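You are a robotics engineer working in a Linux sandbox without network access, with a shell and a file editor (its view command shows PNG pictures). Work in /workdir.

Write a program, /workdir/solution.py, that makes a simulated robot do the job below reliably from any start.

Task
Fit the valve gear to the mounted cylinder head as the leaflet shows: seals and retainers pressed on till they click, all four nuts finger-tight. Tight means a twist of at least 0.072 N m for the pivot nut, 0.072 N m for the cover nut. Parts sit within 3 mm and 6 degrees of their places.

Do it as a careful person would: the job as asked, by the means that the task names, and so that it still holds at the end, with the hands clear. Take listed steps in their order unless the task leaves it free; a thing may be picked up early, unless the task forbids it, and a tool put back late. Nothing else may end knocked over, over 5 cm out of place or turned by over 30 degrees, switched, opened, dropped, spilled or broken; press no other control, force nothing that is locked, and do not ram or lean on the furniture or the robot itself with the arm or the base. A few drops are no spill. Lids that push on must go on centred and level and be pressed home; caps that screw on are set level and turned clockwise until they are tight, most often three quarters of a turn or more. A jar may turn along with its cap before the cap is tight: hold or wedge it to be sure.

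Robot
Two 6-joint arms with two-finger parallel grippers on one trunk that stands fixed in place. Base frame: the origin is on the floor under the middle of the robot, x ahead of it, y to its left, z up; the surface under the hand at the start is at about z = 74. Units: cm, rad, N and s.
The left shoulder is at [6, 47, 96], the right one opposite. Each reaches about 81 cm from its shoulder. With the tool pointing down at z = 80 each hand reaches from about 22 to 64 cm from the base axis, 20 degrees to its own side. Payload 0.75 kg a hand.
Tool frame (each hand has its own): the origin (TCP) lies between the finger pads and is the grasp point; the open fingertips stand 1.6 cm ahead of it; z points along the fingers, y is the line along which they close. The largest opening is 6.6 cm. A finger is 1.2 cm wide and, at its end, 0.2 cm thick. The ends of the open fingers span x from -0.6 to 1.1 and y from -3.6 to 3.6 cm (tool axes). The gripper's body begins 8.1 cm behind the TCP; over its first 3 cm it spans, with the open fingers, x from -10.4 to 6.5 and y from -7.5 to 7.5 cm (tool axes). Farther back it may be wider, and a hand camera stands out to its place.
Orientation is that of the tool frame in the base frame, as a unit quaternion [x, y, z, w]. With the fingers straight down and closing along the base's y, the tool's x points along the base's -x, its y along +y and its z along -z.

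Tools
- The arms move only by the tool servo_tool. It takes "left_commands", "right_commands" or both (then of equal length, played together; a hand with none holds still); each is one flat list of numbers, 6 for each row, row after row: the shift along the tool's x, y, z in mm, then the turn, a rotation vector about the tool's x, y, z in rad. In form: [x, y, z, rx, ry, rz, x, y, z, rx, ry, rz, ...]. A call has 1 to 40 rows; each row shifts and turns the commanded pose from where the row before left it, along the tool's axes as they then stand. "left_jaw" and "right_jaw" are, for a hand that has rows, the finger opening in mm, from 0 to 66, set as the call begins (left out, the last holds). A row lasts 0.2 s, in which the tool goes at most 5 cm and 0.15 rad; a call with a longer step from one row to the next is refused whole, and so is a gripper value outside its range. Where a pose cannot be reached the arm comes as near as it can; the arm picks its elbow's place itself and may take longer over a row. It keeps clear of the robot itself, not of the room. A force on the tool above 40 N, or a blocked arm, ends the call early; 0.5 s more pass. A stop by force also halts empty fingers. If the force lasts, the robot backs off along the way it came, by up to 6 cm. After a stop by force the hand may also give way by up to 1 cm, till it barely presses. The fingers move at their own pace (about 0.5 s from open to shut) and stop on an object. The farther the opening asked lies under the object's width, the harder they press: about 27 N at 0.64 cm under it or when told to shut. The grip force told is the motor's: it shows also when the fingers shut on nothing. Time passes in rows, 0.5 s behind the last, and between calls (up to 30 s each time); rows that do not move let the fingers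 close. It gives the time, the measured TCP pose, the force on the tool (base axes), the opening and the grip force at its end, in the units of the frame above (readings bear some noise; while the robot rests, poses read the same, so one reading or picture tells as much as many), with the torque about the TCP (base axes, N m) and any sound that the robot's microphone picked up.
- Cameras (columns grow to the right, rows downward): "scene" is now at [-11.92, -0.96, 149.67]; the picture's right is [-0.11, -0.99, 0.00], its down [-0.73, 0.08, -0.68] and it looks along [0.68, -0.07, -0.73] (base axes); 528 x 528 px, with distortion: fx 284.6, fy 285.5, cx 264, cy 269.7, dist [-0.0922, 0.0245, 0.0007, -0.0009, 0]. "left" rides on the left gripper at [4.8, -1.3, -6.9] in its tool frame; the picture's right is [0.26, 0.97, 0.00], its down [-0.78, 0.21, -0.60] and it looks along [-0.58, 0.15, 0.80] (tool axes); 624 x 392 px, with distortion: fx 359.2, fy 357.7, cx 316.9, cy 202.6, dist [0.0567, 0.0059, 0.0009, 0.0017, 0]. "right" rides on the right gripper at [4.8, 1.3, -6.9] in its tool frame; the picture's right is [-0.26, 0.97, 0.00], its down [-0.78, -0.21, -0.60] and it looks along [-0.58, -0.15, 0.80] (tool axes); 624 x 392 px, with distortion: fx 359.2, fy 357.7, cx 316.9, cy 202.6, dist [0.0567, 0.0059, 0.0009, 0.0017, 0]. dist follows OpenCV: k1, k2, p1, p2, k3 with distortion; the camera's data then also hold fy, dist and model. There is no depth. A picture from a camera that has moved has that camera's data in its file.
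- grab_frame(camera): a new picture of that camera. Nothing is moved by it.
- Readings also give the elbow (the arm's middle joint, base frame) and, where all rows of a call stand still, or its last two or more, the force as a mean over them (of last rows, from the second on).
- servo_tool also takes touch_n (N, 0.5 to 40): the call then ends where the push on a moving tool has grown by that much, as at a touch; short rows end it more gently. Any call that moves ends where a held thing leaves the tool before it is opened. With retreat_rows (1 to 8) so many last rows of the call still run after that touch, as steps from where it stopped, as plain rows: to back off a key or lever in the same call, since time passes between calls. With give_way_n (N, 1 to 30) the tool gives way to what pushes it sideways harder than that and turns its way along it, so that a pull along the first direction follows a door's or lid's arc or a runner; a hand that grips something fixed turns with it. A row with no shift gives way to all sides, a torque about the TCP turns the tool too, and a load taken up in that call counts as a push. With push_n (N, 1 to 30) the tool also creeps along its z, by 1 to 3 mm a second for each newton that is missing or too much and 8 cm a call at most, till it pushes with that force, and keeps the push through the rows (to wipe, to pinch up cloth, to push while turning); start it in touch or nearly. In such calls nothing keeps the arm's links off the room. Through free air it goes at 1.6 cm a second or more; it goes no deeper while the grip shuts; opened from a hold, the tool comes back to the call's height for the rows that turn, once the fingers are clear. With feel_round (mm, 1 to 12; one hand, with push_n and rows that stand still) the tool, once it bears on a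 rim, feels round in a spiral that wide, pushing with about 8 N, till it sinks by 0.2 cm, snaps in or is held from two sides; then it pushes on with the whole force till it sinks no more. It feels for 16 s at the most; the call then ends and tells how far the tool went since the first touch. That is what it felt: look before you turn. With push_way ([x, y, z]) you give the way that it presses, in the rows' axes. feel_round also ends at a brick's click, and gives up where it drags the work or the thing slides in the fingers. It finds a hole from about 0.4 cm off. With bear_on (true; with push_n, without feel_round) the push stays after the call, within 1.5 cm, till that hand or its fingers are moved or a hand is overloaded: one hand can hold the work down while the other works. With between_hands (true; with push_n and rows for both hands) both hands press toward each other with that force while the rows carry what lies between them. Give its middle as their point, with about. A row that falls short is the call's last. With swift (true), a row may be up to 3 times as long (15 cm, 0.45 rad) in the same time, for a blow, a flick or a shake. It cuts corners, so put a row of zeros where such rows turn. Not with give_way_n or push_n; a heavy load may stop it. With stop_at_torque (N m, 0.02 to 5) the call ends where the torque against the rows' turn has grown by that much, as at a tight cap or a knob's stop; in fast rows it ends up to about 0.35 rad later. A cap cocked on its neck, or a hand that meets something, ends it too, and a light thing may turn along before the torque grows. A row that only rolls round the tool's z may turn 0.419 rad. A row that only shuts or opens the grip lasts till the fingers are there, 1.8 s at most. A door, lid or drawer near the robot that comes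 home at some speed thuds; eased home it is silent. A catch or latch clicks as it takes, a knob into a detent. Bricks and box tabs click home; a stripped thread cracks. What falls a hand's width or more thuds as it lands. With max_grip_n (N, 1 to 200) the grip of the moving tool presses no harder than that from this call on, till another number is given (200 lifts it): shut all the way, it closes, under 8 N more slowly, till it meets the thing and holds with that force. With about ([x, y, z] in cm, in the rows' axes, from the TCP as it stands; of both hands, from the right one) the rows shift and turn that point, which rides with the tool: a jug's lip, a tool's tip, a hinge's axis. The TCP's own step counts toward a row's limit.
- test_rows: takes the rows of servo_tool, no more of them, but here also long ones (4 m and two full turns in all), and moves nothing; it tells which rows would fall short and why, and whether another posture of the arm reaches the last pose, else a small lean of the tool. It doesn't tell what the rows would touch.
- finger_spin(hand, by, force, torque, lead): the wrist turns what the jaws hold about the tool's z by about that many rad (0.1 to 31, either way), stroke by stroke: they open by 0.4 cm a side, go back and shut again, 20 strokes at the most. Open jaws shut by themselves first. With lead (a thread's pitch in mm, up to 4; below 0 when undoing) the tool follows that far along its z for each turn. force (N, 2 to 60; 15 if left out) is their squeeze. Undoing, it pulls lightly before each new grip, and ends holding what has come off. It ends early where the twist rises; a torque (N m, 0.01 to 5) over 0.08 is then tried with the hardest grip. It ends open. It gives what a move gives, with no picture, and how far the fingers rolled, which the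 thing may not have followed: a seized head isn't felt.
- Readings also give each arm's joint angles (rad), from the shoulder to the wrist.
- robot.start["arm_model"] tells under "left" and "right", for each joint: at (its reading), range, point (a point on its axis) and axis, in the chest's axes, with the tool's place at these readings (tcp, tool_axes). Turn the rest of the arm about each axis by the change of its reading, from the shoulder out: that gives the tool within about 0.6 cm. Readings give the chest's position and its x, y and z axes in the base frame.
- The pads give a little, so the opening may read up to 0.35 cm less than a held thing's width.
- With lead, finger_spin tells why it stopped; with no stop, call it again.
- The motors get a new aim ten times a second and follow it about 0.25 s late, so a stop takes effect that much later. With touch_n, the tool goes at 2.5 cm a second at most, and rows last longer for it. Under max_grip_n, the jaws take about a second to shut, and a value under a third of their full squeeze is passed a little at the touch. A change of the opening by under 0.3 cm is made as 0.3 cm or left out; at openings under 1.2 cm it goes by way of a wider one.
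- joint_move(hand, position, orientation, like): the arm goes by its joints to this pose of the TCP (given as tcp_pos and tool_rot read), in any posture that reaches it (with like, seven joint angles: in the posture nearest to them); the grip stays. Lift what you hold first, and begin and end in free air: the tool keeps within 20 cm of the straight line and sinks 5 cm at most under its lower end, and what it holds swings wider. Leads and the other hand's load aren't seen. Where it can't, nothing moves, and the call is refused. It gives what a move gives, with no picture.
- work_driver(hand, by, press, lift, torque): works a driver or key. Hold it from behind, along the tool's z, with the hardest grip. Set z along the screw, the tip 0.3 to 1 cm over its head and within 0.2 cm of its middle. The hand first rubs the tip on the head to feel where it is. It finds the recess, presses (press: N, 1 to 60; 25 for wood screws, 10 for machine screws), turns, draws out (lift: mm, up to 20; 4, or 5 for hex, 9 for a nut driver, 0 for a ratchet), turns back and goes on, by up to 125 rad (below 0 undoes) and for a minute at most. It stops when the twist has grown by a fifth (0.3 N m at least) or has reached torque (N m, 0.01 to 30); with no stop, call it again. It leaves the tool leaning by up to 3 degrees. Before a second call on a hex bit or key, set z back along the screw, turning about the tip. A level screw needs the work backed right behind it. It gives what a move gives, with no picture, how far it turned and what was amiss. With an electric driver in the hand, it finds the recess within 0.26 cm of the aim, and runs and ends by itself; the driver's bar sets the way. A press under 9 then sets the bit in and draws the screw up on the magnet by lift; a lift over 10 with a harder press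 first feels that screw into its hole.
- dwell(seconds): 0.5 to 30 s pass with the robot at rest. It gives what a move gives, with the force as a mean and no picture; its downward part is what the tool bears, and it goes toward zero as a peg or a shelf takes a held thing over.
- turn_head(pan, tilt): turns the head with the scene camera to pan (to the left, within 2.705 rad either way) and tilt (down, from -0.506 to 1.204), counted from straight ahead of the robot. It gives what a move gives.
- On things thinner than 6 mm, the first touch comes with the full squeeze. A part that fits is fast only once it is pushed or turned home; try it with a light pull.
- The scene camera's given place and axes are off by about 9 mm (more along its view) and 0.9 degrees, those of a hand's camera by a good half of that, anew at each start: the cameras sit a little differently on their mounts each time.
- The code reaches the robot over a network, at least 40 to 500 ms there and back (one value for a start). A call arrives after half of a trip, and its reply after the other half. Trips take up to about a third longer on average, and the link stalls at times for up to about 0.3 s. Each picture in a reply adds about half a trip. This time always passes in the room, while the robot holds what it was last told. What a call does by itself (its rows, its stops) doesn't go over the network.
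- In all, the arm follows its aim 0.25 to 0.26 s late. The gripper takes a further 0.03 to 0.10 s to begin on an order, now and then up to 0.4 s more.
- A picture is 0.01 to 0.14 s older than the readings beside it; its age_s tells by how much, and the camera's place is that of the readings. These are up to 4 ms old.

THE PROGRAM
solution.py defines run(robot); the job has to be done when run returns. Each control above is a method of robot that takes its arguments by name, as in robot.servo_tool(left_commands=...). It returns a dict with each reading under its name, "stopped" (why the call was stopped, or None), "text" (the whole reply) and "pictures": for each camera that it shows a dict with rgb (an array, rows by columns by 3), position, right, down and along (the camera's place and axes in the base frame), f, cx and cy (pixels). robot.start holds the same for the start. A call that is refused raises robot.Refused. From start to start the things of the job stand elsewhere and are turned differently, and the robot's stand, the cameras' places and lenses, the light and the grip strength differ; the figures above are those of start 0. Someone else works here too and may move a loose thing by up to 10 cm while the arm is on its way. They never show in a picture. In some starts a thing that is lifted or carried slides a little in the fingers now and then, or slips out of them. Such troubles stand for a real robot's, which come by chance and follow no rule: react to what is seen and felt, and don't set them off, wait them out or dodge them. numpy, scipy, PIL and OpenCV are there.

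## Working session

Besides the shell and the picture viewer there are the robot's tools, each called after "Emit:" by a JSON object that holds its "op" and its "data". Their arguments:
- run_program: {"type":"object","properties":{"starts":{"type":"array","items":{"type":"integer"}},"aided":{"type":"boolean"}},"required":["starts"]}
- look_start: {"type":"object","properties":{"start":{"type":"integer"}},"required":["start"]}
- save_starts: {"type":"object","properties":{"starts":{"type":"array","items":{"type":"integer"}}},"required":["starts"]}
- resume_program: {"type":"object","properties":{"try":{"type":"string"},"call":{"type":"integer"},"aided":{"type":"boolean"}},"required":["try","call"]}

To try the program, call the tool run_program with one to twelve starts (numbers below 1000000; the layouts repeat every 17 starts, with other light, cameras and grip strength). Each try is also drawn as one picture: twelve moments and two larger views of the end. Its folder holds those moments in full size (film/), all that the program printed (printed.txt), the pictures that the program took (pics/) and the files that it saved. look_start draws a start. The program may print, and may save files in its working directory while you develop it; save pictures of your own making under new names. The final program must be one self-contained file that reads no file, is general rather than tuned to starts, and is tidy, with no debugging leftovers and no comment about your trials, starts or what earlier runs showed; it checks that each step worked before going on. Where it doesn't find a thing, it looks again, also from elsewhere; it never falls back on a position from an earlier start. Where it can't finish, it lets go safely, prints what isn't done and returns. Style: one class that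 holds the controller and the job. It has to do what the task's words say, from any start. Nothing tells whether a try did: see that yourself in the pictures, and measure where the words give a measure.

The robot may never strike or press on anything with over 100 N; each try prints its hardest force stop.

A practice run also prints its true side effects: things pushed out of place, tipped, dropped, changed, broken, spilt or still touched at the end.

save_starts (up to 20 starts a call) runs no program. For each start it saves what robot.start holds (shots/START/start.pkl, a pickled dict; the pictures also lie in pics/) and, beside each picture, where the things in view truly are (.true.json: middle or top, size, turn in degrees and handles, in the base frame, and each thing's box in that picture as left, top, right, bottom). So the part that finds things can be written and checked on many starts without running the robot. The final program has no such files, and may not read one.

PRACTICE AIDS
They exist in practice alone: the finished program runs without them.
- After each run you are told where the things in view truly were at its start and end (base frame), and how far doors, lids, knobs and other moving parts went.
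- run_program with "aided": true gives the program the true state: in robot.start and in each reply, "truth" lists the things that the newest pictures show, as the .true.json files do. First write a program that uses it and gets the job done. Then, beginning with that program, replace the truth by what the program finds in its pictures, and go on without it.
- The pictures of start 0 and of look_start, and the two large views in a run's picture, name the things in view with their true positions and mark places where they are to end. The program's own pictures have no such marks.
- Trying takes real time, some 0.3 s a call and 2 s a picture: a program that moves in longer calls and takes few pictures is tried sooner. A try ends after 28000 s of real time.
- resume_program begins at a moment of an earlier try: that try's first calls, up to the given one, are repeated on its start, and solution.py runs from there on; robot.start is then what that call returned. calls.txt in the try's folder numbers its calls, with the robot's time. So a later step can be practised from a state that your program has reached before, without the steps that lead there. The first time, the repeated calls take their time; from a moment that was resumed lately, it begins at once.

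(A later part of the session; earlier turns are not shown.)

```bash
cd /workdir; cat src/h_act.py
```

```text
    # ---------------------------------------------------------------- taking and leaving

    def aim_at(self, arm, point, distance, heading, tilt, over):
        """The tool's pose at which its camera has the point at this distance, just past the fingertips."""
        axes = tool_axes(heading, tilt, over)
        way = axes @ arm.mount[:3, :3] @ unit(np.array([0, 0.12, 1]))
        return pose(point - way * distance - axes @ arm.mount[:3, 3], axes=axes)

    def widest(self, tool, width, thing):
        """The widest useful opening that keeps the fingers off the neighbours."""
        spares = (2.4, 1.8, 1.3)
        return width + next((spare for spare in spares if self.clearance(tool, width + spare, thing) > 0.6), 0.9)

    def locate(self, arm, thing, around=0.0):
        """Sights a thing from close by, a rod with its stand, and also what stands so far around it."""
        view, target = self.look(arm), thing.base or thing
        in_view = sees(view, apply(target.pose, self.clouds[target.name][::7]), self.blockers(view, target)).mean() > 0.25
        least = (0.55 if has_toppled(target) else 0.65) * usual_score(target.name, target.pose)
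        if not self.sight(view, target, least) and in_view:
            self.lose(target, False)
            self.tried = None
            raise Trouble(f"the {thing.name} is no longer where it was")
        if thing.base:
            self.find_lean(view, thing)
        for other in self.things:
            apart = norm((other.pose - thing.pose)[:2, 3]) - other.form.radius
            if other is not target and not other.base and other.name != "leaflet" and apart < around:
                self.sight(view, other, 0.8 * usual_score(other.name, other.pose))

    def find_lean(self, view, rod):
        """Finds how a rod leans within the play of its hole in the stand."""
        upright, block = rod.base.pose @ pose(rod.offset[:3, 3], yaw_of(rod.offset)), [(self.forms["stand"], rod.base.pose)]
        leans = [np.zeros(3)] + [level(angle * DEG) * 2.5 * DEG for angle in range(0, 360, 45)]
        fits = [fit(view, rod.form, upright, [0.05, 0.05, 0.03, 2 * DEG, 2 * DEG, 0.001], block, 5,
                    upright @ pose(axes=turn(lean)), 6) for lean in leans]
        found = max(fits, key=lambda f: (f.score - 0.4) * f.length - 0.5 * f.surprise ** 2)
        if found.score > 0.6 and found.length > 12:
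            rod.offset = pose(rod.offset[:3, 3], axes=(inv(rod.base.pose) @ found.pose)[:3, :3])
            rod.pose = rod.base.pose @ rod.offset
        self.note("   lean", found.score, found.length, lean_of(found.pose) / DEG, self.true_near("rod", rod.pose))

    def pick(self, thing, plan):
        """Closes in on a thing by sight, takes it and lifts it."""
        arm, hold = plan.arm, plan.hold
        grip = inv(thing.pose) @ plan.start @ hold.take

        def grasp(rise=0.0):
            return shifted(thing.pose @ grip, (rise + self.dip_of(thing.pose @ grip, hold.span)) * UP)

        dip = self.dip_of(thing.pose @ grip, hold.span)
        self.travel(arm, self.stand_off(arm, grasp(), thing), max(hold.span + 2, 3.5))
        self.locate(arm, thing, 4 + thing.form.radius)
        askew = norm(step_between(self.tool(arm), grasp())[3:]) > 12 * DEG
        sagged = thing.name == "gasket" and self.dip_of(thing.pose @ grip, hold.span) > dip + 0.08
        if askew or sagged or self.reach_cost(arm, thing, thing.pose, grip, hold.span, 0.06) == math.inf:
            self.shunned[self.tried] -= 0.7
            raise Trouble(f"the {thing.name} lies otherwise than it seemed from afar")
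        self.slide(arm, grasp(1.3), opening=self.widest(grasp(), hold.span, thing))
        self.locate(arm, thing)
        self.slide(arm, grasp(0.4), speed=0.6)
        self.settle(arm, grasp(), 0.09, 0.09, tries=7)
        if thing.name == "gasket" and self.dip_of(thing.pose @ grip, hold.span) > 0.1:
            self.slide(arm, grasp(-0.2), push=-4 * UP)
        self.shut(arm, SQUEEZE.get(thing.name, 200))
        self.note("gripped", thing.name, arm.opening, arm.squeeze)
        if abs(arm.opening - hold.width) > 0.4:
            self.grip(arm, hold.span + 0.9)
            self.shunned[thing.name] += 1
            if not thing.seat:
                self.lose(thing, True)
            raise Trouble(f"the fingers missed the {thing.name}")
        self.forget(thing)
        tool, tip = self.tool(arm), pose([0, 0, 1.4])
        slip = np.kron(np.eye(2), tool[:3, :3].T) @ step_between(tool @ tip, thing.pose @ grip @ tip) * [1, 0, 1, 0, 1, 0]
        arm.holds = Record(thing=thing, hold=hold, seen=False, place=nudged(tip, slip) @ inv(tip) @ inv(hold.place))
        self.slide(arm, shifted(tool, self.rise_of(thing) * (thing.pose[:3, 2] if thing.base else UP)), speed=0.7, free=False)

    def back_off(self, arm, rise=1.5):
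        """Draws the empty hand up and back from where it worked."""
        tool, best = self.tool(arm), (-math.inf, None)
        for up, back in ((rise + 1, 3), (rise + 3, 0), (1, rise + 3), (rise + 1, 1), (0, rise + 2), (1, 1)):
            goal = shifted(tool, up * UP - back * tool[:3, 2])
            path = self.line(arm, [goal])
            if path is not None:
                room = min(self.clearance(blend(tool, goal, share), arm.opening, limit=0.6) for share in (0.2, 0.4, 0.7, 1))
                best = max(best, (room + 0.01 * (up + back), path), key=lambda row: row[0])
        self.glide(arm, best[1] or [arm.q - [0, 0.06, 0, 0, 0, 0]], 1.2, free=False)

    def let_go(self, arm, spare=0.7):
        held, arm.holds = arm.holds, None
        self.grip(arm, held.hold.width + spare)

    def set_down(self, arm, place):
        """Stands the held thing on the table, a rod in its stand."""
        held = arm.holds
        if held.thing.name == "rod":
            hole = min(self.free_holes(), key=lambda hole: norm((hole.base.pose @ hole.place - place)[:2, 3]))
            return self.put_on(arm, hole, place)

        def goal(rise):
            tool = shifted(place, rise * UP) @ inv(held.place)
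            return shifted(tool, self.dip_of(tool, held.hold.width) * UP)

        self.travel(arm, goal(2.0))
        self.look(arm)
        self.slide(arm, goal(0.4), speed=0.6)
        self.slide(arm, goal(-0.1), speed=0.2, free=False)
        self.let_go(arm, 0.9)
        self.things.append(self.new_thing(held.thing.name, place, 0.5))
        self.back_off(arm)

    def put_aside(self, arm):
        """Leaves the held thing on a free place, as upright as the way it lies in the fingers allows."""
        self.look(arm)
        thing, grip, width = arm.holds.thing, inv(arm.holds.place), arm.holds.hold.width
        rows = [(strain + 0.03 * norm((place - thing.pose)[:2, 3]), place) for turns in self.free_poses(thing)
                for strain, place in self.choices(arm, grip, turns, rise=2.0)[:3]]
        _, place = self.cheapest(sorted(rows, key=lambda row: row[0])[:60],
                                 lambda at: self.reach_cost(arm, thing, at, grip, width, -0.3))
        if place is not None:
            return self.set_down(arm, place)
        _, tool = self.plan_release(arm, thing, grip, width, self.free_places(thing, 8))
        self.travel(arm, None if tool is None else shifted(tool, 2 * UP))
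        self.slide(arm, tool, speed=0.4)
        self.let_go(arm, 1.2)
        thing.pose = tool @ inv(grip)
        self.lose(thing, True)
        self.slide(arm, shifted(tool, -2.5 * tool[:3, 2]), speed=0.5, free=False)
        self.back_off(arm)

    def shove(self, thing, push):
        """Pushes a part a little way over the bench and finds it again."""
        arm, was = push.arm, middle_of(thing)
        if push.rod:
            self.pick(push.rod, push)
        self.travel(arm, shifted(push.place @ push.grip, 3.5 * UP), None if arm.holds else 3.5)
        self.locate(arm, thing, 3)
        if arm.holds:
            arm.holds.base = self.head
            self.post_watch(arm, push.place @ push.grip)
            self.take_aim(arm)
        grip = pose(0.25 * UP) @ inv(arm.holds.place) if arm.holds else push.grip
        start = shifted(push.place @ grip, (middle_of(thing) - was) * [1, 1, 0])
        self.slide(arm, shifted(start, 1.5 * UP), speed=0.5, opening=None if arm.holds else 0.0, pause=4)
        self.slide(arm, shifted(start, 0.3 * UP), speed=0.3, free=False)
        self.settle(arm, start, 0.12, 0.1, inv(grip)[:3, 3], free=False)
        ran = self.slide(arm, shifted(start, push.shift), speed=0.3, free=False)
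        end = shifted(self.tool(arm), -0.6 * unit(push.shift))
        thing.pose = shifted(thing.pose, (end - start)[:3, 3] * [1, 1, 0])
        self.lose(thing, thing.name == "spring" or has_toppled(thing))
        self.slide(arm, end, shifted(end, 3.5 * UP), speed=0.5, free=False)
        if not ran:
            self.shunned[arm.name, "push"] += 1
            raise Trouble(f"the hand met something while pushing the {thing.name}")
        self.seek(thing.name)

    # ------------------------------------------------------------------------- fitting

    @staticmethod
    def goal(arm, z, aside=(0, 0), yaw=0.0):
        """The tool's pose at which the held part stands over its seat at this height."""
        held = arm.holds
        return held.frame @ shifted(held.seated, [*aside, z - held.seated[2, 3]]) @ pose(yaw=yaw) @ inv(held.place)

    @staticmethod
    def marks_of(arm):
        """The points of the held part that have to meet a stud or a hole."""
        return EARS if arm.holds.thing.name == "gasket" else np.zeros((1, 3))

    def height(self, arm, pick=max):
        """How high the held part is over its base; of the gasket, one ear is picked."""
        held = arm.holds
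        return pick(apply(inv(held.frame) @ self.tool(arm) @ held.place, self.marks_of(arm))[:, 2])

    def is_past(self, arm, gate, depth, slack):
        """Whether the held part is so far under a height; a rod or the gasket must also be in line with its seat."""
        held, marks = arm.holds, self.marks_of(arm)
        offset = inv(held.frame @ held.seated) @ self.tool(arm) @ held.place
        along = (gate - self.height(arm)) * offset[:3, 2] * (held.thing.name == "rod")
        miss = np.linalg.norm((apply(offset, marks) + along - marks)[:, :2], axis=1).max()
        return self.height(arm) < gate - depth and (held.thing.name not in WATCHED or miss < (slack if held.checked else 0.7))

    @staticmethod
    def is_rolling(arm, angle):
        """Whether the hand holds the gasket, and that has rolled in the fingers by more than this."""
        return arm.holds.thing.name == "gasket" and lean_of(arm.holds.place @ arm.holds.hold.place) > angle

    def post_watch(self, arm, goal):
        """Has the other hand's camera watch this hand on its way to a pose, if there is room for it."""
        post = self.plan_watch(arm, goal)
        if post is not None:
            self.swing(self.partner(arm), post, 6.6)

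    def take_aim(self, arm):
        """Looks how the held part stands to its base, also with the other hand's camera if that is watching."""
        held, other = arm.holds, None if self.partner(arm).parked else self.watch(arm)
        view = self.look(arm)
        held.frame = self.pose_in(view, held.base)
        held.checked = bool(other) and self.cross_check(view, other)
        if not (view.shows_load or held.checked):
            raise Trouble(f"the {held.thing.name} does not show between the fingers")

    def leave_on(self, spot, offset):
        """Notes that a seat now has a part, which has this pose in its base's frame."""
        self.forget(spot.part)
        spot.part = self.new_thing(spot.name, spot.base.pose @ offset)
        spot.part.seat, spot.part.base, spot.part.offset = spot if spot.base is self.head else None, spot.base, offset
        self.things.append(spot.part)

    def pass_gate(self, arm, spot, gate):
        """Eases the held part past a stud's tip, a step or a hole's rim; tells whether it went."""
        tight, limp, depth = gate != spot.entry, spot.name == "gasket", 0.55 + 2 * spot.sway
        for attempt in range(8):
            aside = level(attempt * 2.4)[:2] * max(0.06, 0.6 * spot.sway) * math.sqrt(max(attempt - 1, 0))
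            self.slide(arm, self.goal(arm, gate + 0.4, aside), speed=0.5, free=not tight)
            self.settle(arm, self.goal(arm, gate + 0.3, aside), 0.06, 0.25, arm.holds.place[:3, 3], tries=3 + 3 * limp, free=False)
            self.state(arm, "over %.2f" % gate)
            if spot.sway:
                self.wiggle(arm, self.goal(arm, gate - 0.6, aside), spot.sway, 8)
            elif (attempt or tight) and not limp:
                self.wiggle(arm, self.goal(arm, gate - 0.25, aside), 0.09, 4)
            else:
                self.slide(arm, self.goal(arm, gate - 0.15, aside), speed=0.15, free=False)
            self.slide(arm, self.goal(arm, gate - depth, aside), speed=0.15, free=False)
            self.take_aim(arm)
            self.state(arm, "past")
            if self.is_past(arm, gate, 0.6 * depth, 0.35):
                return True
            self.lift_over(arm, gate)
            if self.is_rolling(arm, 9 * DEG):
                break
        return False

    def lift_over(self, arm, gate):
        self.slide(arm, shifted(self.tool(arm), (gate + 0.6 - self.height(arm, min)) * UP), speed=0.5, free=False)
        self.take_aim(arm)

    def lead_down(self, arm, spot, lowest):
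        """Takes a part that has passed its gates as low as it goes; tells whether it is still past them."""
        limp = spot.name == "gasket"
        while self.height(arm) > lowest + 0.25:
            was = self.height(arm)
            path = self.line(arm, [self.goal(arm, max(was - 1.0, lowest))])
            if path is None:
                break
            self.glide(arm, path, 0.25, free=False)
            if limp:
                self.take_aim(arm)
            self.state(arm, "down")
            if was - self.height(arm) < 0.4 * min(was - lowest, 1.0) or self.is_rolling(arm, 14 * DEG):
                if spot.name == "rod":
                    self.take_aim(arm)
                break
        return spot.name not in WATCHED or self.is_past(arm, spot.gates[-1], 0.2, 0.7)

    def bring_over(self, arm, spot, end):
        """Carries the held part to just above what leads it to its seat."""
        held = arm.holds
        held.base, held.frame, held.seated = spot.base, spot.base.pose, inv(spot.base.pose) @ end
        self.travel(arm, self.goal(arm, spot.entry + 1.3))
        self.take_aim(arm)
        self.slide(arm, self.goal(arm, spot.entry + 0.7), speed=0.6)
        if spot.name in WATCHED:
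            self.post_watch(arm, self.goal(arm, spot.leave))
        self.take_aim(arm)

    def put_on(self, arm, spot, end):
        """Leads the held part down to its seat, or as near to it as the fingers can go, and lets go."""
        held = arm.holds
        self.bring_over(arm, spot, end)
        lowest = self.depth_for(spot.base.pose @ held.seated, inv(held.place), held.hold.width - 0.2, spot)[0]
        if lowest > spot.gates[-1]:
            raise Trouble(f"the {spot.name} has shifted too far in the fingers")
        lowest = min(lowest, spot.gates[-1] - 0.55)
        self.sounds.clear()
        for tries_left in (2, 1, 0):
            passed = all(self.pass_gate(arm, spot, gate) for gate in spot.gates)
            if passed and self.lead_down(arm, spot, lowest):
                break
            if not (passed and tries_left):
                raise Trouble(f"the {spot.name} does not go on")
            self.lift_over(arm, spot.entry)
        self.let_go(arm)
        self.leave_on(spot, held.seated)
        self.back_off(arm, 1.5 if spot.name in PRESSED else 3)
        if spot.name in PRESSED:
            self.press(spot)

    def press(self, spot):
        """Presses a part down with both fingertips, harder and harder, till it clicks."""
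        arm, axes = self.plan_press(spot)
        self.travel(arm, pressing_pose(spot, self.head.pose, axes, spot.entry + 1.2), 2.6)
        head = self.pose_in(self.look(arm), self.head)
        top = pressing_pose(spot, head, axes, spot.place[2, 3])
        self.slide(arm, pressing_pose(spot, head, axes, spot.entry + 0.5), speed=0.6, opening=PRESSED[spot.name][1], pause=4)
        self.slide(arm, shifted(top, 0.7 * UP), speed=0.3, free=False)
        self.settle(arm, shifted(top, 0.5 * UP), 0.07, 0.3, tries=3, free=False)
        self.slide(arm, top, speed=0.2, free=False)
        slid = False
        for force in (6, 12, 18, 24, 30 + 4 * min(spot.efforts, 2)):
            ran = self.slide(arm, top, push=-force * UP) if not (self.clicked() or slid) else False
            slid = arm.opening > PRESSED[spot.name][1] + 0.2 or self.tool(arm)[2, 3] < top[2, 3] - 0.7
            self.note("    press", force, step_between(top, self.tool(arm))[:3] * 10, arm.force, arm.opening)
            if not ran:
                break
        spot.done, spot.efforts = self.clicked(), spot.efforts + (not slid)
        if slid:
            self.grip(arm, grips_of(spot.name)[0][4] + 0.5)
        self.slide(arm, shifted(top, 0.5 * UP), speed=0.3, free=False)
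        self.slide(arm, pressing_pose(spot, head, axes, spot.entry + 0.3), speed=0.6, free=False)
        self.back_off(arm, 2)

    def clicked(self):
        return "snap" in self.sounds or "click" in self.sounds

    # ---------------------------------------------------------------------------- nuts

    def start_nut(self, arm, spot, end):
        """Sets the held nut on its stud and turns it till the thread holds it against a light pull."""
        held = arm.holds
        self.bring_over(arm, spot, end)
        for attempt in range(8):
            aside = level(attempt * 2.4)[:2] * 0.06 * math.sqrt(max(attempt - 1, 0))
            self.slide(arm, self.goal(arm, spot.entry + 0.4, aside), speed=0.5)
            self.settle(arm, self.goal(arm, spot.entry + 0.3, aside), 0.05, 0.25, held.place[:3, 3], tries=4, free=False)
            self.wiggle(arm, self.goal(arm, spot.leave - 0.2, aside), 0.07 if attempt else 0.03, 3)
            self.state(arm, "on")
            self.slide(arm, *(self.goal(arm, spot.leave - 0.25, aside, -angle * DEG) for angle in range(10, 61, 10)),
                       speed=2.5, free=False)
            self.state(arm, "turned")
            self.slide(arm, self.goal(arm, spot.leave + 0.6, aside, -60 * DEG), speed=0.15, free=False)
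            self.take_aim(arm)
            self.state(arm, "pulled")
            if self.height(arm) < spot.leave + 0.27:
                self.slide(arm, self.goal(arm, spot.leave, aside, -60 * DEG), speed=0.3, free=False)
                self.let_go(arm, 0.9)
                self.leave_on(spot, shifted(held.seated, (spot.leave - spot.place[2, 3]) * UP) @ pose(yaw=-60 * DEG))
                self.back_off(arm, 1.0)
                return
            self.slide(arm, *(self.goal(arm, spot.entry + 0.8, yaw=-angle * DEG) for angle in range(60, -1, -10)), speed=3)
            self.take_aim(arm)
        raise Trouble(f"the {spot.name} does not take the thread")

    def tighten(self, spot):
        """Turns a started nut stroke by stroke, till it stands still and its corners force a firm grip apart."""
        nut, (*_, flats, width, _) = spot.part, grips_of(spot.name)[0]
        plan = self.plan_strokes(spot, width)
        arm, head, z, trim, misses = plan.arm, self.head.pose, nut.offset[2, 3], 0.0, 0
        self.note("STROKES", arm.name, np.degrees([plan.tilt, plan.first, plan.last]), plan.over)

        def at(heading, rise=0.0):
            return shifted(stroke_pose(spot, head, z, heading, plan.tilt, plan.over), (trim + rise) * UP)

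        def swing_to(heading):
            now = plan.first + wrap(yaw_of(self.tool(arm) @ inv(at(plan.first))) + 1) - 1
            headings = np.linspace(now, heading, int(abs(heading - now) / (8 * DEG)) + 2)[1:]
            self.slide(arm, *map(at, headings), speed=4, free=False)
            return arm.opening

        first, doubtful = plan.first - (plan.first - yaw_of(nut.pose) - flats + 5 * DEG) % (60 * DEG) + 5 * DEG, False
        self.travel(arm, at(first, 1.8), width + 1.1)
        head = self.pose_in(self.look(arm), self.head)
        self.slide(arm, at(first, 0.3), speed=0.5)
        for stroke in range(70):
            self.settle(arm, at(first), 0.12, 0.17, turned=3 * DEG, tries=4, free=False)
            stops = [first - angle * DEG for angle in ((2, 15, 30, 45) if doubtful else (25,))]
            stops = [heading for heading in stops if heading > plan.last] + [plan.last]
            self.grip(arm, 0, 5, max_grip_n=24 if doubtful else 16)
            if arm.opening > width + 0.12:
                self.grip(arm, 0, 2)
            sunk = apply(at(first), [0, 0, 1.6])[2] - apply(self.tool(arm), [0, 0, 1.6])[2] > 0.3
            widths = [math.inf] if sunk or arm.opening > width + 0.22 else [*map(swing_to, stops)]
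            self.grip(arm, width + 1.0, 2)
            self.stroked(stroke, widths, width, doubtful, z, trim, arm)
            if min(widths) < width - 0.3 or max(widths) > width + 0.28:
                trim, misses = trim + (0.1 if min(widths) > width - 0.3 else -0.1), misses + 1
                if abs(trim) > 0.45 or misses > 12:
                    raise Trouble(f"the fingers keep missing the {spot.name}")
            elif doubtful and np.max(widths - np.minimum.accumulate(widths)) > 0.07:
                spot.efforts += 1
                break
            else:
                doubtful = max(widths) > width + 0.03
                z = max(z - PITCH * (first - plan.last) / (2 * math.pi), spot.place[2, 3])
            first = plan.first
            swing_to(first)
        self.leave_on(spot, shifted(nut.offset, (z - nut.offset[2, 3]) * UP))
        self.slide(arm, at(plan.last, 1.2), speed=0.6, free=False)
        self.back_off(arm, 1)

    # ------------------------------------------------------------------------- checking

    def side_views(self, thing):
        """Rows of (free arm, tool pose) from which a thing's height shows, the best first."""
        point, rows = middle_of(thing), []
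        point[2] = apply(thing.pose, thing.form.corners)[:, 2].max() - 0.5
        for arm, swerve, tilt, distance in itertools.product(self.arms, np.arange(-1.2, 1.3, 0.4), (5, 20), (16, 21)):
            heading = bearing(point - arm.links.shoulder) + swerve
            tool = self.aim_at(arm, point, distance + thing.form.radius, heading, tilt * DEG, 0)
            if not arm.holds and self.strain(arm, tool) < 3 and self.clearance(tool, 6.6) >= 1.5:
                view = Record(**{**vars(arm.view), "pose": tool @ arm.mount, "held": [(fingers_form(6.6), inv(arm.mount))]})
                edge = outline(view, thing.form, thing.pose, self.blockers(view, thing))
                turning = np.abs(self.joints_for(arm, tool) - arm.q).max()
                rows.append((edge.weights @ np.abs(edge.jacobian[:, 2]) * (0.3 if arm.parked else 1 - 0.1 * turning), arm, tool))
        chosen = []
        for _, arm, tool in sorted(rows, key=lambda row: -row[0]):
            if all(norm(step_between(tool, other)[3:]) > 0.7 for _, other in chosen):
                chosen.append((arm, tool))
        return chosen

    @staticmethod
    def perches(spot):
        """The poses, from its seat, in which a part may have come to rest."""
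        rises = np.arange(0, spot.entry + 0.3 - spot.place[2, 3], 0.3)
        poses = [pose(rise * UP, yaw) for rise in rises for yaw in (np.arange(4) * 15 * DEG if "nut" in spot.name else (0,))]
        if spot.name == "gasket":
            for tilt, side, yaw in itertools.product(np.arange(-32, 33, 8) * DEG, (5.7, -5.7), (-8 * DEG, 0, 8 * DEG)):
                poses.append(pose([0, side, 4.6 * abs(math.sin(tilt))], axes=about_z(yaw) @ about_y(tilt)) @ pose([0, -side, 0]))
            for tilt, x, z in itertools.product(np.arange(-30, 31, 10) * DEG, (-3, -1.5, 0, 1.5, 3), (2, 3.3, 4.6)):
                poses.append(pose([x, 0, z], axes=about_y(tilt)))
        return poses

    def inspect(self, spot):
        """Looks at a seat from the side; its part's pose in the head's frame and how sure that is."""
        thing, best = spot.part, Record(sure=0.0)
        seated = pose(spot.place[:3, 3], yaw_of(thing.offset))
        spread = [0.1, 0.1, 0.15, 0.05, 0.05, 0.1 if PERIOD[spot.name] else 0.001]
        for count, (arm, tool) in enumerate(self.side_views(thing)[:3]):
            self.travel(arm, tool, 6.6)
            view = self.look(arm)
            head, others = self.pose_in(view, self.head), self.blockers(view, thing)
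            self.read_colours(view)
            fits = [fit(view, thing.form, head @ seated @ perch, spread, others, reach=4, tries=8) for perch in self.perches(spot)]
            for found in fits:
                found.offset = inv(head) @ found.pose
                found.sure = found.score * self.tinted(view, spot.name, found.pose, others)
                found.sure += 0.05 * self.is_seated(spot, found.offset)
            self.inspected(view, spot, head, fits, max(fits, key=lambda f: f.sure))
            best = max(fits + [best], key=lambda f: f.sure)
            if best.sure > SEEN and (self.is_seated(spot, best.offset) or count or "nut" in spot.name):
                break
        return best

    def tinted(self, view, name, place, others):
        """Up to 1, how well the pixels in which a part should show have its tint."""
        if name not in LOOKS or LOOKS[name][0] == "steel":
            return 1.0
        points = apply(place, self.clouds[name][::3])
        u, v = np.round(project(view, points[sees(view, points, [(self.forms[name], place), *others])])).astype(int).T
        return min(0.4 + swell(view.tints[LOOKS[name][0]], 1)[v, u].sum() / (len(u) + 1) / LOOKS[name][1], 1.0)

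    @staticmethod
    def is_seated(spot, offset):
        miss = step_between(spot.place, offset)
        turned = abs(wrap(yaw_of(offset), spot.period)) if spot.period else 0
        return bool(norm(miss[:2]) < 0.25 and abs(miss[2]) < 0.3 and lean_of(offset) < 5.5 * DEG and turned < 4.5 * DEG)
```

```bash
cd /workdir; cat src/g_plan.py
```

```text
    # ----------------------------------------------------------------------- planning

    def clearance(self, tool, opening, skip=None, load=None, limit=1.5):
        """How far the hand, and a (shape, pose in the hand) that it carries, keep from the things, table and trunk."""
        gap = min(limit, apply(tool, self.shell)[:, 2].min() - TABLE - 0.6, trunk_gap(tool, opening))
        hand = fingers_form(round(min(opening, 6.6), 1), True)
        for form, place in [(hand, tool)] + ([(load[0], tool @ load[1])] if load else []):
            back, middle = inv(place), apply(place, form.centre)
            low = apply(place, form.corners)[:, 2].min()
            for thing in self.things:
                if thing is not skip and norm(middle_of(thing) - middle) < form.radius + thing.form.radius + limit:
                    cloud = self.clouds[thing.name]
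                    cloud = cloud[cloud @ thing.pose[2, :3] > low - thing.pose[2, 3] - limit - 1]
                    gap = gap_to(form, apply(back @ thing.pose, cloud), gap)
        return gap

    def room(self, arm, tool, opening, limit=1.5):
        """The clearance of a hand with what it now holds."""
        held = arm.holds
        if not held:
            return self.clearance(tool, opening, limit=limit)
        low = apply(tool @ held.place, held.thing.form.corners)[:, 2].min() - TABLE
        return min(self.clearance(tool, arm.opening, held.thing, (held.thing.form, held.place), limit), low + 0.5)

    def gap_between(self, arm, q, other_q=None):
        """How far an arm in this posture keeps from the other one, loads included."""
        sets = []
        for each, joints in ((arm, q), (self.partner(arm), self.partner(arm).q if other_q is None else other_q)):
            tool, points, _ = forward(each.links, joints + each.error[:6], True)
            loads = [[*apply(tool @ held.place, held.thing.form.centre), held.thing.form.radius] for held in [each.holds] if held]
            sets.append(np.vstack([balls_round(tool, points[2], points[3]), *loads]))
        mine, its = sets[0][:, None], sets[1]
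        return (np.linalg.norm((mine - its)[..., :3], axis=2) - (mine + its)[..., 3]).min()

    def strain(self, arm, *tools):
        """How ill a pose, and those that follow it in one motion, suit the arm; infinite out of reach."""
        worst, last = 0.0, None
        for tool in tools:
            q = self.joints_for(arm, tool)
            if (q is None or q[2] < 0.42 or q[4] < 0.2 or abs(q[5]) > 2.98
                    or (last is not None and np.abs(q - last).max() > 1.6)
                    or (tool[0, 3] < 36 and trunk_gap(forward(arm.links, q), 3) < -0.3)):
                return math.inf
            cost = (3 * (max(0.8 - q[2], 0) / 0.4) ** 2 + max(0.55 - q[4], 0) * 3 + max(abs(q[5]) - 2.8, 0) * 5
                    + 0.3 * abs(q[3]))
            worst, last = max(worst, cost if last is None else 0.6 * cost), q
        return worst

    @staticmethod
    def holds_of(name, higher=0.0):
        """All the ways to hold a part: the tool's pose in its frame, and the pose, maybe askew, in which it is taken."""
        holds, tilts = [], np.arange(0, 76 if name == "rod" else 51, 5) * DEG
        for (x, y, z, heading, width, cost), tilt, over in itertools.product(grips_of(name), tilts, (0, 1)):
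            dip = 0.56 * math.sin(tilt)
            z = min(z, dip - 0.3) if name == "gasket" else max(z + higher, dip + (0.2 if name == "cover nut" else 0.1))
            slant = abs(tilt - 30 * DEG) if over else tilt + 30 * DEG
            deeper = pose(0.9 * math.sin(tilt) * (name == "rod") * UP)
            for skew in np.array([0, -15, 15, -30, 30] if x and name in ("plate", "cover") else [0]) * DEG:
                holds.append(Record(place=hand_pose([x, y, z], heading, tilt, over) @ deeper, width=width,
                                    take=hand_pose([x, y, z], heading + skew, tilt, over) @ deeper,
                                    kind=(x, y, heading, over, round(tilt / (20 * DEG))),
                                    span=width / math.cos(skew) + 2.2 * abs(math.tan(skew)), slant=(slant / (30 * DEG)) ** 2,
                                    cost=cost + tilt + 4 * max(tilt - 35 * DEG, 0) + 7 * abs(skew)))
        return holds

    @staticmethod
    def turns_of(place, period):
        """The poses in which a thing of this symmetry looks as it does at the place."""
        step = period or 10 * DEG
        return [place @ pose(yaw=step * k) for k in range(round(2 * math.pi / step))]

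    @staticmethod
    def dip_of(tool, opening):
        """By how much a pose has to be raised to keep the fingertips off the table."""
        return max(TABLE + 0.04 - apply(tool, fingers_form(round(opening, 1)).corners)[:, 2].min(), 0.0)

    @staticmethod
    def rise_of(thing):
        """How far a thing has to be lifted to come free."""
        if thing.seat:
            return max(TABLE + thing.seat.entry + 1.0 - thing.pose[2, 3], 1.8)
        return 4.0 if thing.base else 1.8

    def stand_off(self, arm, tool, skip):
        """A pose behind and above a grasp from which the camera sees the thing, or None."""
        for back, up in ((5, 2), (4, 4), (6, 0.5), (2, 6), (3, 1.5), (1.5, 3.5)):
            place = shifted(tool, up * UP - back * tool[:3, 2])
            _, down, along = apply(inv(place @ arm.mount), apply(tool, [0, 0, 1.6]))
            if abs(down) < 0.44 * along and self.strain(arm, tool, place) < math.inf and all(
                    self.clearance(blend(shifted(tool, 1.2 * UP), place, share), 2.5 + share, skip) > 0.4 for share in (1, 0.5)):
                return place
        return None

    def reach_cost(self, arm, thing, place, grip, width, least=0.14):
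        """The cost of taking or leaving a thing at this place, with the tool at the pose grip in its frame."""
        dip = self.dip_of(place @ grip, width)
        tool, things, gap = shifted(place @ grip, dip * UP), self.things, 1.5
        for up in (0, 1.2):
            gap = self.clearance(shifted(tool, up * UP), width + 0.9, thing, limit=gap)
            if gap < least or dip > (0.8 if thing.name == "gasket" else 0.4):
                return math.inf
        self.things = [Record(**{**vars(thing), "pose": place})]
        own = self.clearance(tool, width + 0.7, limit=0.3)
        self.things = things
        if own < least - 0.02 or self.stand_off(arm, tool, thing) is None:
            return math.inf
        return 1.5 * max(1.2 - gap, 0) ** 2 + 3 * (0.3 - own) + 12 * dip

    def depth_for(self, place, grip, width, spot, thing=None):
        """How low the hand can take a part toward its seat, and the hand's least clearance on the way."""
        lowest, least, z, step = math.inf, 0.6, spot.entry + 1, 0.6
        while step > 0.1 and lowest > spot.leave:
            gap = self.clearance(shifted(place, (z - spot.place[2, 3]) * UP) @ grip, width + 0.4, thing, limit=0.6)
            if gap >= 0.14:
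                lowest, least = z, min(least, gap)
            elif lowest == math.inf:
                break
            else:
                step /= 2
            z = max(lowest - step, spot.leave)
        return lowest, least

    def seat_cost(self, hold, place, spot, thing):
        lowest, least = self.depth_for(place, hold.place, hold.width, spot, thing)
        if lowest > max(min(spot.entry - 1.2, spot.gates[-1] - 0.4), spot.leave + 0.01):
            return math.inf
        for angle in (20, 40, 60) if "nut" in spot.name else ():
            turned = place @ pose(UP * (spot.leave - spot.place[2, 3]), -angle * DEG) @ hold.place
            least = min(least, self.clearance(turned, hold.width + 0.8, thing, limit=0.6))
        return 0.6 * (lowest - spot.leave) + 2 * (0.6 - least) if least >= 0.14 else math.inf

    def choices(self, arm, grip, places, moves=(), rise=0.0):
        """Rows of (strain, pose), best first, for the places that the arm reaches, also after moves or a rise."""
        tools = np.array([move @ grip for move in (np.eye(4), *moves)])
        rows = [(self.strain(arm, *(place @ tools), *[shifted(place @ grip, rise * UP)] * bool(rise)), place) for place in places]
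        return sorted([row for row in rows if row[0] < math.inf], key=lambda row: row[0])

    @staticmethod
    def cheapest(rows, extra):
        """The row of (cost, choice) that is best once a further, slowly reckoned cost is added."""
        best = (math.inf, None)
        for cost, choice in rows:
            if cost >= best[0] - 0.05:
                break
            best = min(best, (cost + extra(choice), choice), key=lambda row: row[0])
        return best

    @staticmethod
    def ranked(ways, rough, exact, count):
        """The best rows of (exact cost, way); a way's rough cost is no higher and quick to reckon."""
        rows = []
        for way in sorted(ways, key=rough):
            if rough(way) == math.inf or (len(rows) >= count and rough(way) > rows[count - 1][0]):
                break
            rows = sorted(rows + [(exact(way), way)], key=lambda row: row[0])
        return [row for row in rows[:count] if row[0] < math.inf]

    def ways_for(self, thing, higher=0.0):
        """For each arm and hold, the poses of the thing in which the arm reaches it."""
        starts = self.turns_of(thing.pose, PERIOD[thing.name])
        if has_toppled(thing):
            starts += [start @ pose(2 * thing.form.centre, axes=turn([math.pi, 0, 0])) for start in starts]
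        ways = [Record(arm=arm, hold=hold, take=None, taking=self.choices(arm, hold.take, starts, rise=self.rise_of(thing)))
                for arm in self.arms for hold in self.holds_of(thing.name, higher)]
        for way in ways:
            way.hold.cost += 1.5 * self.shunned[way.arm.name, way.hold.kind]
            way.rough_take = way.taking[0][0] + way.hold.cost if way.taking else math.inf
        return ways

    def take_cost(self, thing, way):
        way.take = way.take or self.cheapest(way.taking,
                                             lambda at: self.reach_cost(way.arm, thing, at, way.hold.take, way.hold.span))
        return way.take[0] + way.hold.cost

    def takers(self, thing, ways, count):
        return self.ranked(ways, lambda way: way.rough_take, lambda way: self.take_cost(thing, way), count)

    def blindness(self, arm, name, hold):
        """A cost for a hold in which the camera sees a part badly: the rod's foot, the gasket's ears, the others' bores."""
        if name == "rocker" and (hold.kind[0] or abs(math.sin(hold.kind[2])) > 0.1):
            return math.inf
        if name not in ("gasket", "rod"):
            return hold.slant * (0.1 if name in ("cover", "pivot nut", "cover nut") else 0.6)
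        view = Record(**{**vars(arm.view), "pose": hold.place @ arm.mount, "held": [(fingers_form(0.6), inv(arm.mount))]})
        if name == "rod":
            return 0.5 * max(4 - sees(view, np.outer(np.arange(8), UP), margin=0.05).sum(), 0)
        points = self.forms["gasket"].points[::6]
        beside = np.abs(apply(inv(hold.place), points[sees(view, points, margin=0.2)])[:, 1])
        return 2.0 * (not sees(view, EARS, margin=0.2).any()) + 4.0 * (np.sum(beside > 3) < 4)

    def plan_carry(self, thing, spot):
        """How to take a thing on toward its seat: straight there, or first to a better place or stance."""
        if has_toppled(thing) and thing.name != "rod":
            return self.plan_righting(thing)
        ends, ways = self.turns_of(self.head.pose @ spot.place, spot.period), self.ways_for(thing)
        if not self.takers(thing, ways, 1):
            return None
        turns = [pose(UP, -angle * DEG) for angle in (30, 60) if "nut" in thing.name]
        for way in ways:
            way.fit, way.fitting = None, self.choices(way.arm, way.hold.place, ends, turns, spot.entry + 1.3 - spot.place[2, 3])
            way.blind = self.blindness(way.arm, thing.name, way.hold)
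            way.rough_fit = way.fitting[0][0] + way.blind if way.fitting else math.inf

        def fit_cost(way):
            way.fit = way.fit or self.cheapest(way.fitting, lambda at: self.seat_cost(way.hold, at, spot, thing))
            return way.fit[0] + way.blind

        plan = None
        for cost, way in self.ranked(ways, lambda w: w.rough_take + w.rough_fit,
                                     lambda w: self.take_cost(thing, w) + fit_cost(w), 1):
            plan = Record(cost=cost, arm=way.arm, hold=way.hold, start=way.take[1], end=way.fit[1], final=True)
        if plan and (plan.cost < 4.5 or thing.name == "gasket"):
            return plan
        sides = [[way for way in ways if way.arm is arm] for arm in self.arms]
        takers = [row for side in sides for row in self.takers(thing, side, 10)]
        fitters = [row for side in sides * bool(takers)
                   for row in self.ranked(side, lambda w: w.rough_fit + w.hold.cost, lambda w: fit_cost(w) + w.hold.cost, 7)]
        return self.plan_stop(thing, takers, fitters, plan) if fitters else plan

    def plan_stop(self, thing, takers, fitters, plan):
        """Improves on a plan, if it can, by setting the thing down where a better hold can take it over."""
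        rows = []
        for turns in self.free_poses(thing):
            legs = [sorted([(cost + strain, (way, at)) for cost, way in ways
                            for strain, at in self.choices(way.arm, way.hold.place, turns)[:3]], key=lambda leg: leg[0])
                    for ways in (takers, fitters)]
            if all(legs):
                rows.append((legs[0][0][0] + legs[1][0][0] + 2.5, legs))
        for rough, legs in sorted(rows, key=lambda row: row[0])[:80]:
            if plan and rough > plan.cost - 0.3:
                break
            best = [self.cheapest(side[:6], lambda leg: self.reach_cost(leg[0].arm, thing, leg[1], leg[0].hold.place,
                                                                        leg[0].hold.width)) for side in legs]
            cost = best[0][0] + best[1][0] + 2.5
            if cost < (plan.cost if plan else math.inf):
                way, end = best[0][1]
                plan = Record(cost=cost, arm=way.arm, hold=way.hold, start=way.take[1], end=end, final=False)
        return plan

    def footprints(self, thing):
        """Points on the bench that other things stand on or over."""
        points = np.vstack([apply(other.pose, self.clouds[other.name][::5]) for other in self.things if other is not thing])
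        return points * [1, 1, 0] + (TABLE + 0.1) * UP

    def free_places(self, thing, count):
        """The roomiest places of the bench for a thing, not far from the middle of the arms' reach."""
        taken, rows, chosen = self.footprints(thing), [], []
        radius = np.linalg.norm(thing.form.corners[:, :2], axis=1).max()
        for x, y in itertools.product(np.arange(radius - 23, 10, 1.5), np.arange(radius - 38, 38 - radius, 2)):
            place = apply(self.head.pose, [x, y, 0]) * [1, 1, 0] + TABLE * UP
            room = np.linalg.norm(taken - place, axis=1).min() - 0.75 * radius
< truncated lines 253-279 >
...ht, or nearly."""
        rows, places = [], self.free_places(thing, 5)
        for arm, (point, line, width), side, tilt, over in itertools.product(
                self.arms, pinches_of(thing.name), (1, -1), np.array([10, 20, 30, 35, 40, 45]) * DEG, (0, 1)):
            across = thing.pose[:3, :3] @ line
            axes = tool_axes(bearing(across) + side * math.pi / 2, tilt, over)
            tool = pose(apply(thing.pose, point) - 1.1 * axes[:, 2], axes=axes)
            tool = shifted(tool, self.dip_of(tool, width) * UP)
            grip, kind = inv(thing.pose) @ tool, (round(yaw_of(tool @ pose(axes=about_y(math.pi)))), over)
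            left = max(self.slant_in_hand(thing, grip)[0] - 55 * DEG, 0)
            if abs(across[2]) < 0.25:
                cost = self.strain(arm, tool, shifted(tool, 1.8 * UP)) + tilt + 1.5 * self.shunned[arm.name, kind]
                hold = Record(place=grip, take=grip, width=width, span=width, kind=kind)
                rows.append((cost + (left / (30 * DEG)) ** 2, Record(arm=arm, hold=hold, start=thing.pose, end=None,
                                                                     final=False, left=left)))

        def further(plan):
            cost = self.reach_cost(plan.arm, thing, thing.pose, plan.hold.place, plan.hold.width)
            if cost < math.inf:
                cost += self.plan_release(plan.arm, thing, plan.hold.place, plan.hold.width, places)[0]
            return cost - (plan.left / (30 * DEG)) ** 2

        cost, plan = self.cheapest(sorted(rows, key=lambda row: row[0]), further)
        return plan and Record(**vars(plan), cost=cost)

    @staticmethod
    def slant_in_hand(thing, grip):
        """By what angle, and about which of the tool's axes, a held part leans when the fingers point down."""
        top = grip[2, :3] * (-np.sign(grip[2, 2]) if thing.name in TWO_ENDED else 1)
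        return math.acos(np.clip(-top[2], -1, 1)), unit(np.cross(-UP, top))

    def plan_release(self, arm, thing, grip, width, places):
        """The cost and the tool's pose for letting a part go low over the bench, as upright as the hand can hold it."""
        (slant, axis), rows = self.slant_in_hand(thing, grip), []
        for tilt in np.unique(np.minimum(np.arange(30, 66, 5) * DEG, slant)):
            tool = pose(axes=tool_axes(0, 0, 0) @ turn(-axis * tilt))
            part = apply(tool @ inv(grip), thing.form.corners)
            low = min(part[:, 2].min(), apply(tool, fingers_form(round(width + 1.2, 1)).corners)[:, 2].min(),
                      apply(tool, self.shell)[:, 2].min() - 1.0) - 0.15
            tool, fall = shifted(tool, [*-part.mean(0)[:2], -low]), part[:, 2].min() - low
            for place, yaw in itertools.product(places * bool(fall < 1.3), np.arange(0, 360, 20) * DEG):
                at = pose(place, yaw) @ tool
                cost = self.strain(arm, at, shifted(at, -2.5 * at[:3, 2]), shifted(at, 2 * UP))
                cost += 0.3 * max(self.head.pose[0, 3] - 13 - place[0], 0)
                rows.append((cost + ((slant - tilt) / (30 * DEG)) ** 2 + 0.5 * fall, at))

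        def crowding(at):
            gap = self.clearance(at, width + 1.2, thing, (thing.form, inv(grip)), 0.5)
            return 0.0 if gap >= 0.5 else math.inf

        return self.cheapest(sorted(rows, key=lambda row: row[0]), crowding)

    def within_reach(self, thing, spot, place):
        """Whether, when its turn comes, a hand can take a part from this place, and from a little beside it too."""
        things, earlier = self.things, self.seats[:self.seats.index(spot)]
        gone = {other.name for other in earlier} - {spot.name}
        self.things = [other for other in things if other is not thing and (other.seat or other.name not in gone)]
        self.things += [self.new_thing(other.name, self.head.pose @ other.place) for other in earlier if not other.part]
        fine = all(self.plan_carry(self.new_thing(thing.name, shifted(place, 0.5 * way)), spot)
                   for way in (level(bearing((self.head.pose - place)[:2, 3])), level(0)))
        self.things = things
        return fine

    def pushers(self):
        """What can push a part: shut fingers, a rod in the hand, or one that is first taken from the stand."""
        out, foot = [], pose(0.25 * UP)
        for arm in self.arms:
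            if arm.holds:
                load = (arm.holds.thing.form, arm.holds.place)
                out.append(Record(arm=arm, grip=foot @ inv(arm.holds.place), load=load, rod=None, cost=0.0))
            else:
                out += [Record(arm=arm, grip=hand_pose((0.2 + 0.56 * math.sin(tilt)) * UP, 0, tilt, over), load=None,
                               rod=None, cost=tilt + 0.5 * (1 - over))
                        for tilt in np.arange(0, 51, 10) * DEG for over in (0, 1)]
        for rod in [rod for rod in self.loose("rod") if rod.base and not any(arm.holds for arm in self.arms)]:
            out += [Record(arm=way.arm, grip=foot @ way.hold.place, load=(rod.form, inv(way.hold.place)), rod=rod,
                           cost=cost + 2 + 0.5 * self.blindness(way.arm, "rod", way.hold), hold=way.hold, start=way.take[1])
                    for cost, way in self.takers(rod, self.ways_for(rod, 0.7), 44)]
        return out

    def plan_push(self, thing, pushers, way, length):
        """The cost and the means for pushing a part so far along this way."""
        middle = middle_of(thing) * [1, 1, 0] + TABLE * UP
        points = apply(thing.pose, self.clouds[thing.name]) - middle
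        rear, rows = middle + way * (points @ way)[np.abs(points @ np.cross(way, UP)) < 0.6].min(), []
        for pusher in pushers:
            lead = 1.05 if pusher.load else 1.4
            shift = (length + lead - 0.4) * way
            for place in self.turns_of(pose(rear - lead * way), 10 * DEG):
                tool = place @ pusher.grip
                cost = self.strain(pusher.arm, tool, shifted(tool, shift), shifted(tool, 3.5 * UP))
                rows.append((pusher.cost + cost, Record(**vars(pusher), place=place, shift=shift)))

        def crowding(push):
            gap = 1.0
            for share, up in ((0, 0), (1, 0), (0.5, 0), (0, 2)):
                tool = shifted(push.place @ push.grip, share * push.shift + up * UP)
                gap = self.clearance(tool, 0.6 if push.load else 0, thing if share else push.rod, push.load, gap)
                if gap < 0.3:
                    return math.inf
            return (5 + 20 * self.shunned[push.arm.name, "push"]) * (1 - gap) ** 2

        return self.cheapest(sorted(rows, key=lambda row: row[0]), crowding)

    def plan_shove(self, thing, spot):
        """The next push on the shortest free way to a place where a hand can take the part, or None."""
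        others = np.vstack([apply(other.pose, self.clouds[other.name]) for other in self.things if other is not thing])
        pushers, ways = self.pushers(), [level(yaw_of(self.head.pose) + k * math.pi / 8) for k in range(16)]

        def gap(shift):
            return gap_to(thing.form, apply(inv(shifted(thing.pose, shift)), others), 0.6)

        least, front, best = gap(0 * UP) - 0.1, self.head.pose[0, 3] - 23 + thing.form.radius, (math.inf, None)
        for distance in np.arange(1.5, 16, 1.5):
            ways = [way for way in ways if gap(distance * way) > least and middle_of(thing)[0] + distance * way[0] > front]
            for way in ways:
                if 1.5 * distance + 1 < best[0] and self.within_reach(thing, spot, shifted(thing.pose, distance * way)):
                    cost, push = self.plan_push(thing, pushers, way, min(distance + 0.5, 3.5))
                    self.note("  shove option", distance, round(bearing(way) / DEG), cost)
                    best = min(best, (cost + 1.5 * distance, push), key=lambda row: row[0])
                    ways = [other for other in ways if other is not way]
        return best[1]

    def plan_press(self, spot):
        """The arm and the tool's axes for pressing a part home; a way that was tried before counts as worse."""
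        rows = []
        for arm, heading, tilt, over in itertools.product(self.arms, np.arange(0, 360, 15), np.arange(0, 41, 5), (0, 1)):
            axes = tool_axes(heading * DEG, tilt * DEG, over)
            tools = [pressing_pose(spot, self.head.pose, axes, z) for z in (spot.place[2, 3], spot.entry + 1.2)]
            turning = norm(step_between(self.tool(arm), tools[0])[3:])
            cost = self.strain(arm, *tools) + 2 * tilt * DEG + 0.2 * turning + 0.5 * arm.parked
            rows.append((cost + 0.6 * self.shunned[arm.name, heading // 60], (arm, heading, tools[0])))

        def crowding(choice):
            room = self.clearance(choice[2], PRESSED[spot.name][1] + 0.6, spot.part, limit=0.4)
            return 6 * (0.4 - room) if room > 0.1 else math.inf

        _, choice = self.cheapest(sorted(rows, key=lambda row: row[0]), crowding)
        if choice is None:
            raise Trouble(f"no hand can press the {spot.name}")
        self.shunned[choice[0].name, choice[1] // 60] += 1
        self.note("PRESS", choice[0].name, choice[1], 180 - lean_of(choice[2]) / DEG)
        return choice[0], choice[2][:3, :3]

    def plan_strokes(self, spot, width):
        """The arm, the hand's tilt and the range of headings for turning a nut on its stud."""
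        best = (math.inf, None)
        for arm, tilt, over in itertools.product(self.arms, np.arange(0, 51, 5) * DEG, (0, 1)):
            headings = bearing(self.head.pose[:3, 3] - arm.links.shoulder) + np.arange(120, -121, -10) * DEG
            tools = [stroke_pose(spot, self.head.pose, spot.place[2, 3], heading, tilt, over) for heading in headings]
            costs = np.array([max(self.strain(arm, shifted(tool, up * UP)) for up in (0, 1)) for tool in tools])
            if np.sum(costs < math.inf) < 7 or tilt + costs.min() > best[0]:
                continue
            for k in np.flatnonzero(costs < math.inf):
                room = self.clearance(tools[k], width + 0.9, spot.part, limit=0.5)
                costs[k] += 8 * (0.5 - room) if room > 0 else math.inf
            for steps, extra in ((12, 0.0), (6, 1.0)):
                for k in range(len(headings) - steps):
                    cost = costs[k:k + steps + 1].max() + extra + tilt + 0.5 * over
                    if cost < best[0] and self.line(arm, tools[k:k + steps + 1], tools[k]):
                        best = (cost, Record(arm=arm, tilt=tilt, over=over, first=headings[k], last=headings[k + steps]))
        if best[1] is None:
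            raise Trouble(f"no hand can turn the {spot.name}")
        return best[1]

    def plan_watch(self, arm, goal):
        """The other arm's posture from which its camera best shows what the working hand's leaves in doubt, or None."""
        held, other, tool = arm.holds, self.partner(arm), self.tool(arm)
        form, place, low = held.thing.form, tool @ held.place, self.joints_near(arm, goal)
        marks, others = apply(place, self.marks_of(arm)), [(thing.form, thing.pose) for thing in self.things]

        def told(eye, hands):
            view = Record(**{**vars(arm.view), "pose": eye, "held": [(hand, inv(eye) @ at) for hand, at in hands]})
            edge = outline(view, form, place, others)
            weights = edge.weights * min(0.6, 60 / (edge.weights.sum() + 1e-9))
            return self.weight_of(view, edge.jacobian.T @ (edge.jacobian * weights[:, None]), place)

        known = np.diag(np.repeat([0.3, 2 * DEG], 3) ** -2.0) + 0.25 * told(tool @ arm.mount, [(fingers_form(0.6), tool)])
        rates, best = np.vstack([carried_to(mark, place[:3, 3])[:3] for mark in marks]), (math.inf, None)
        for mark, swerve, tilt, distance in itertools.product(marks, np.arange(-1.2, 1.3, 0.3), (-15, 0, 15, 30), (24, 30, 36, 43)):
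            point = (mark + marks.mean(0)) / 2
            post = self.aim_at(other, point, distance, bearing(point - other.links.shoulder) + swerve, tilt * DEG, 0)
            q, strain = self.joints_for(other, post), self.strain(other, post)
            if strain < 3 and min(self.gap_between(other, q, at) for at in (arm.q, low)) > 4:
                info = known + told(post @ other.mount, [(fingers_form(6.6), post), (fingers_form(0.6, True), tool)])
                cost = math.sqrt(np.trace(rates @ np.linalg.solve(info, rates.T))) + 0.005 * strain
                if cost < best[0] and self.clearance(post, 6.6) >= 1.5:
                    best = (cost, q)
        self.note("WATCH", math.sqrt(np.trace(rates @ np.linalg.solve(known, rates.T))), best[0])
        return best[1]

    def travel(self, arm, goal, opening=None):
        """Takes the hand to a pose through free air, over whatever stands between."""
        if not self.partner(arm).parked:
            self.park(self.partner(arm))
        end = None if goal is None else self.joints_near(arm, goal)
        if end is None:
            raise Trouble("a pose is out of reach")
        self.swing(arm, end, opening)

    def swing(self, arm, end, opening=None):
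        held, width = arm.holds, max(arm.opening, opening or 0)

        def gap(q):
            return min(self.room(arm, self.tool(arm, q), width, 2.0), trunk_gap(forward(arm.links, q), width) + 0.5,
                       self.gap_between(arm, q))

        def raised(q, height):
            tool = self.tool(arm, q)
            rise = max(height - tool[2, 3], 0) / norm((tool[:3, 3] - arm.links.shoulder)[:2])
            return q - [0, min(rise, 0.5), 0, 0, -0.5 * min(rise, 0.5, arm.links.limits[4, 1] - 0.1 - q[4]), 0]

        far = norm(self.tool(arm, end)[:3, 3] - self.tool(arm)[:3, 3]) > 8 or np.abs(end - arm.q).max() > 0.5
        hang = held.thing.form.radius if held else 0
        needs, best = (gap(arm.q), gap(end)), (-math.inf, None)
        for height in TABLE + np.array([9 + hang if far else 0, 13, 17, 21, 25, 30, 35]):
            path = [arm.q, raised(arm.q, height), raised(end, height), end]
            counts = [int(np.abs(b - a).max() / 0.03) + 1 for a, b in zip(path, path[1:])]
            samples = np.vstack([np.linspace(a, b, n + 1)[1:] for a, b, n in zip(path, path[1:], counts)])
            worst = math.inf
            for q in samples[np.random.default_rng(0).permutation(len(samples))]:
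                need = min(1.5, *(0.7 * have + 12 * np.abs(q - at).max() for have, at in zip(needs, (arm.q, end))))
                worst = min(worst, gap(q) - need)
                if worst < min(best[0], 0):
                    break
            best = max(best, (worst, samples), key=lambda row: row[0])
            if worst >= 0:
                break
        if not arm.synced and needs[0] > 1.9:
            self.sync(arm)
        self.glide(arm, best[1], 4.0 if far else 2.0, opening=opening)

    def park(self, arm):
        self.swing(arm, self.joints_for(arm, pose([27, 44 * arm.side, 108], axes=tool_axes(0, 0, 0))))
        arm.parked = True
```

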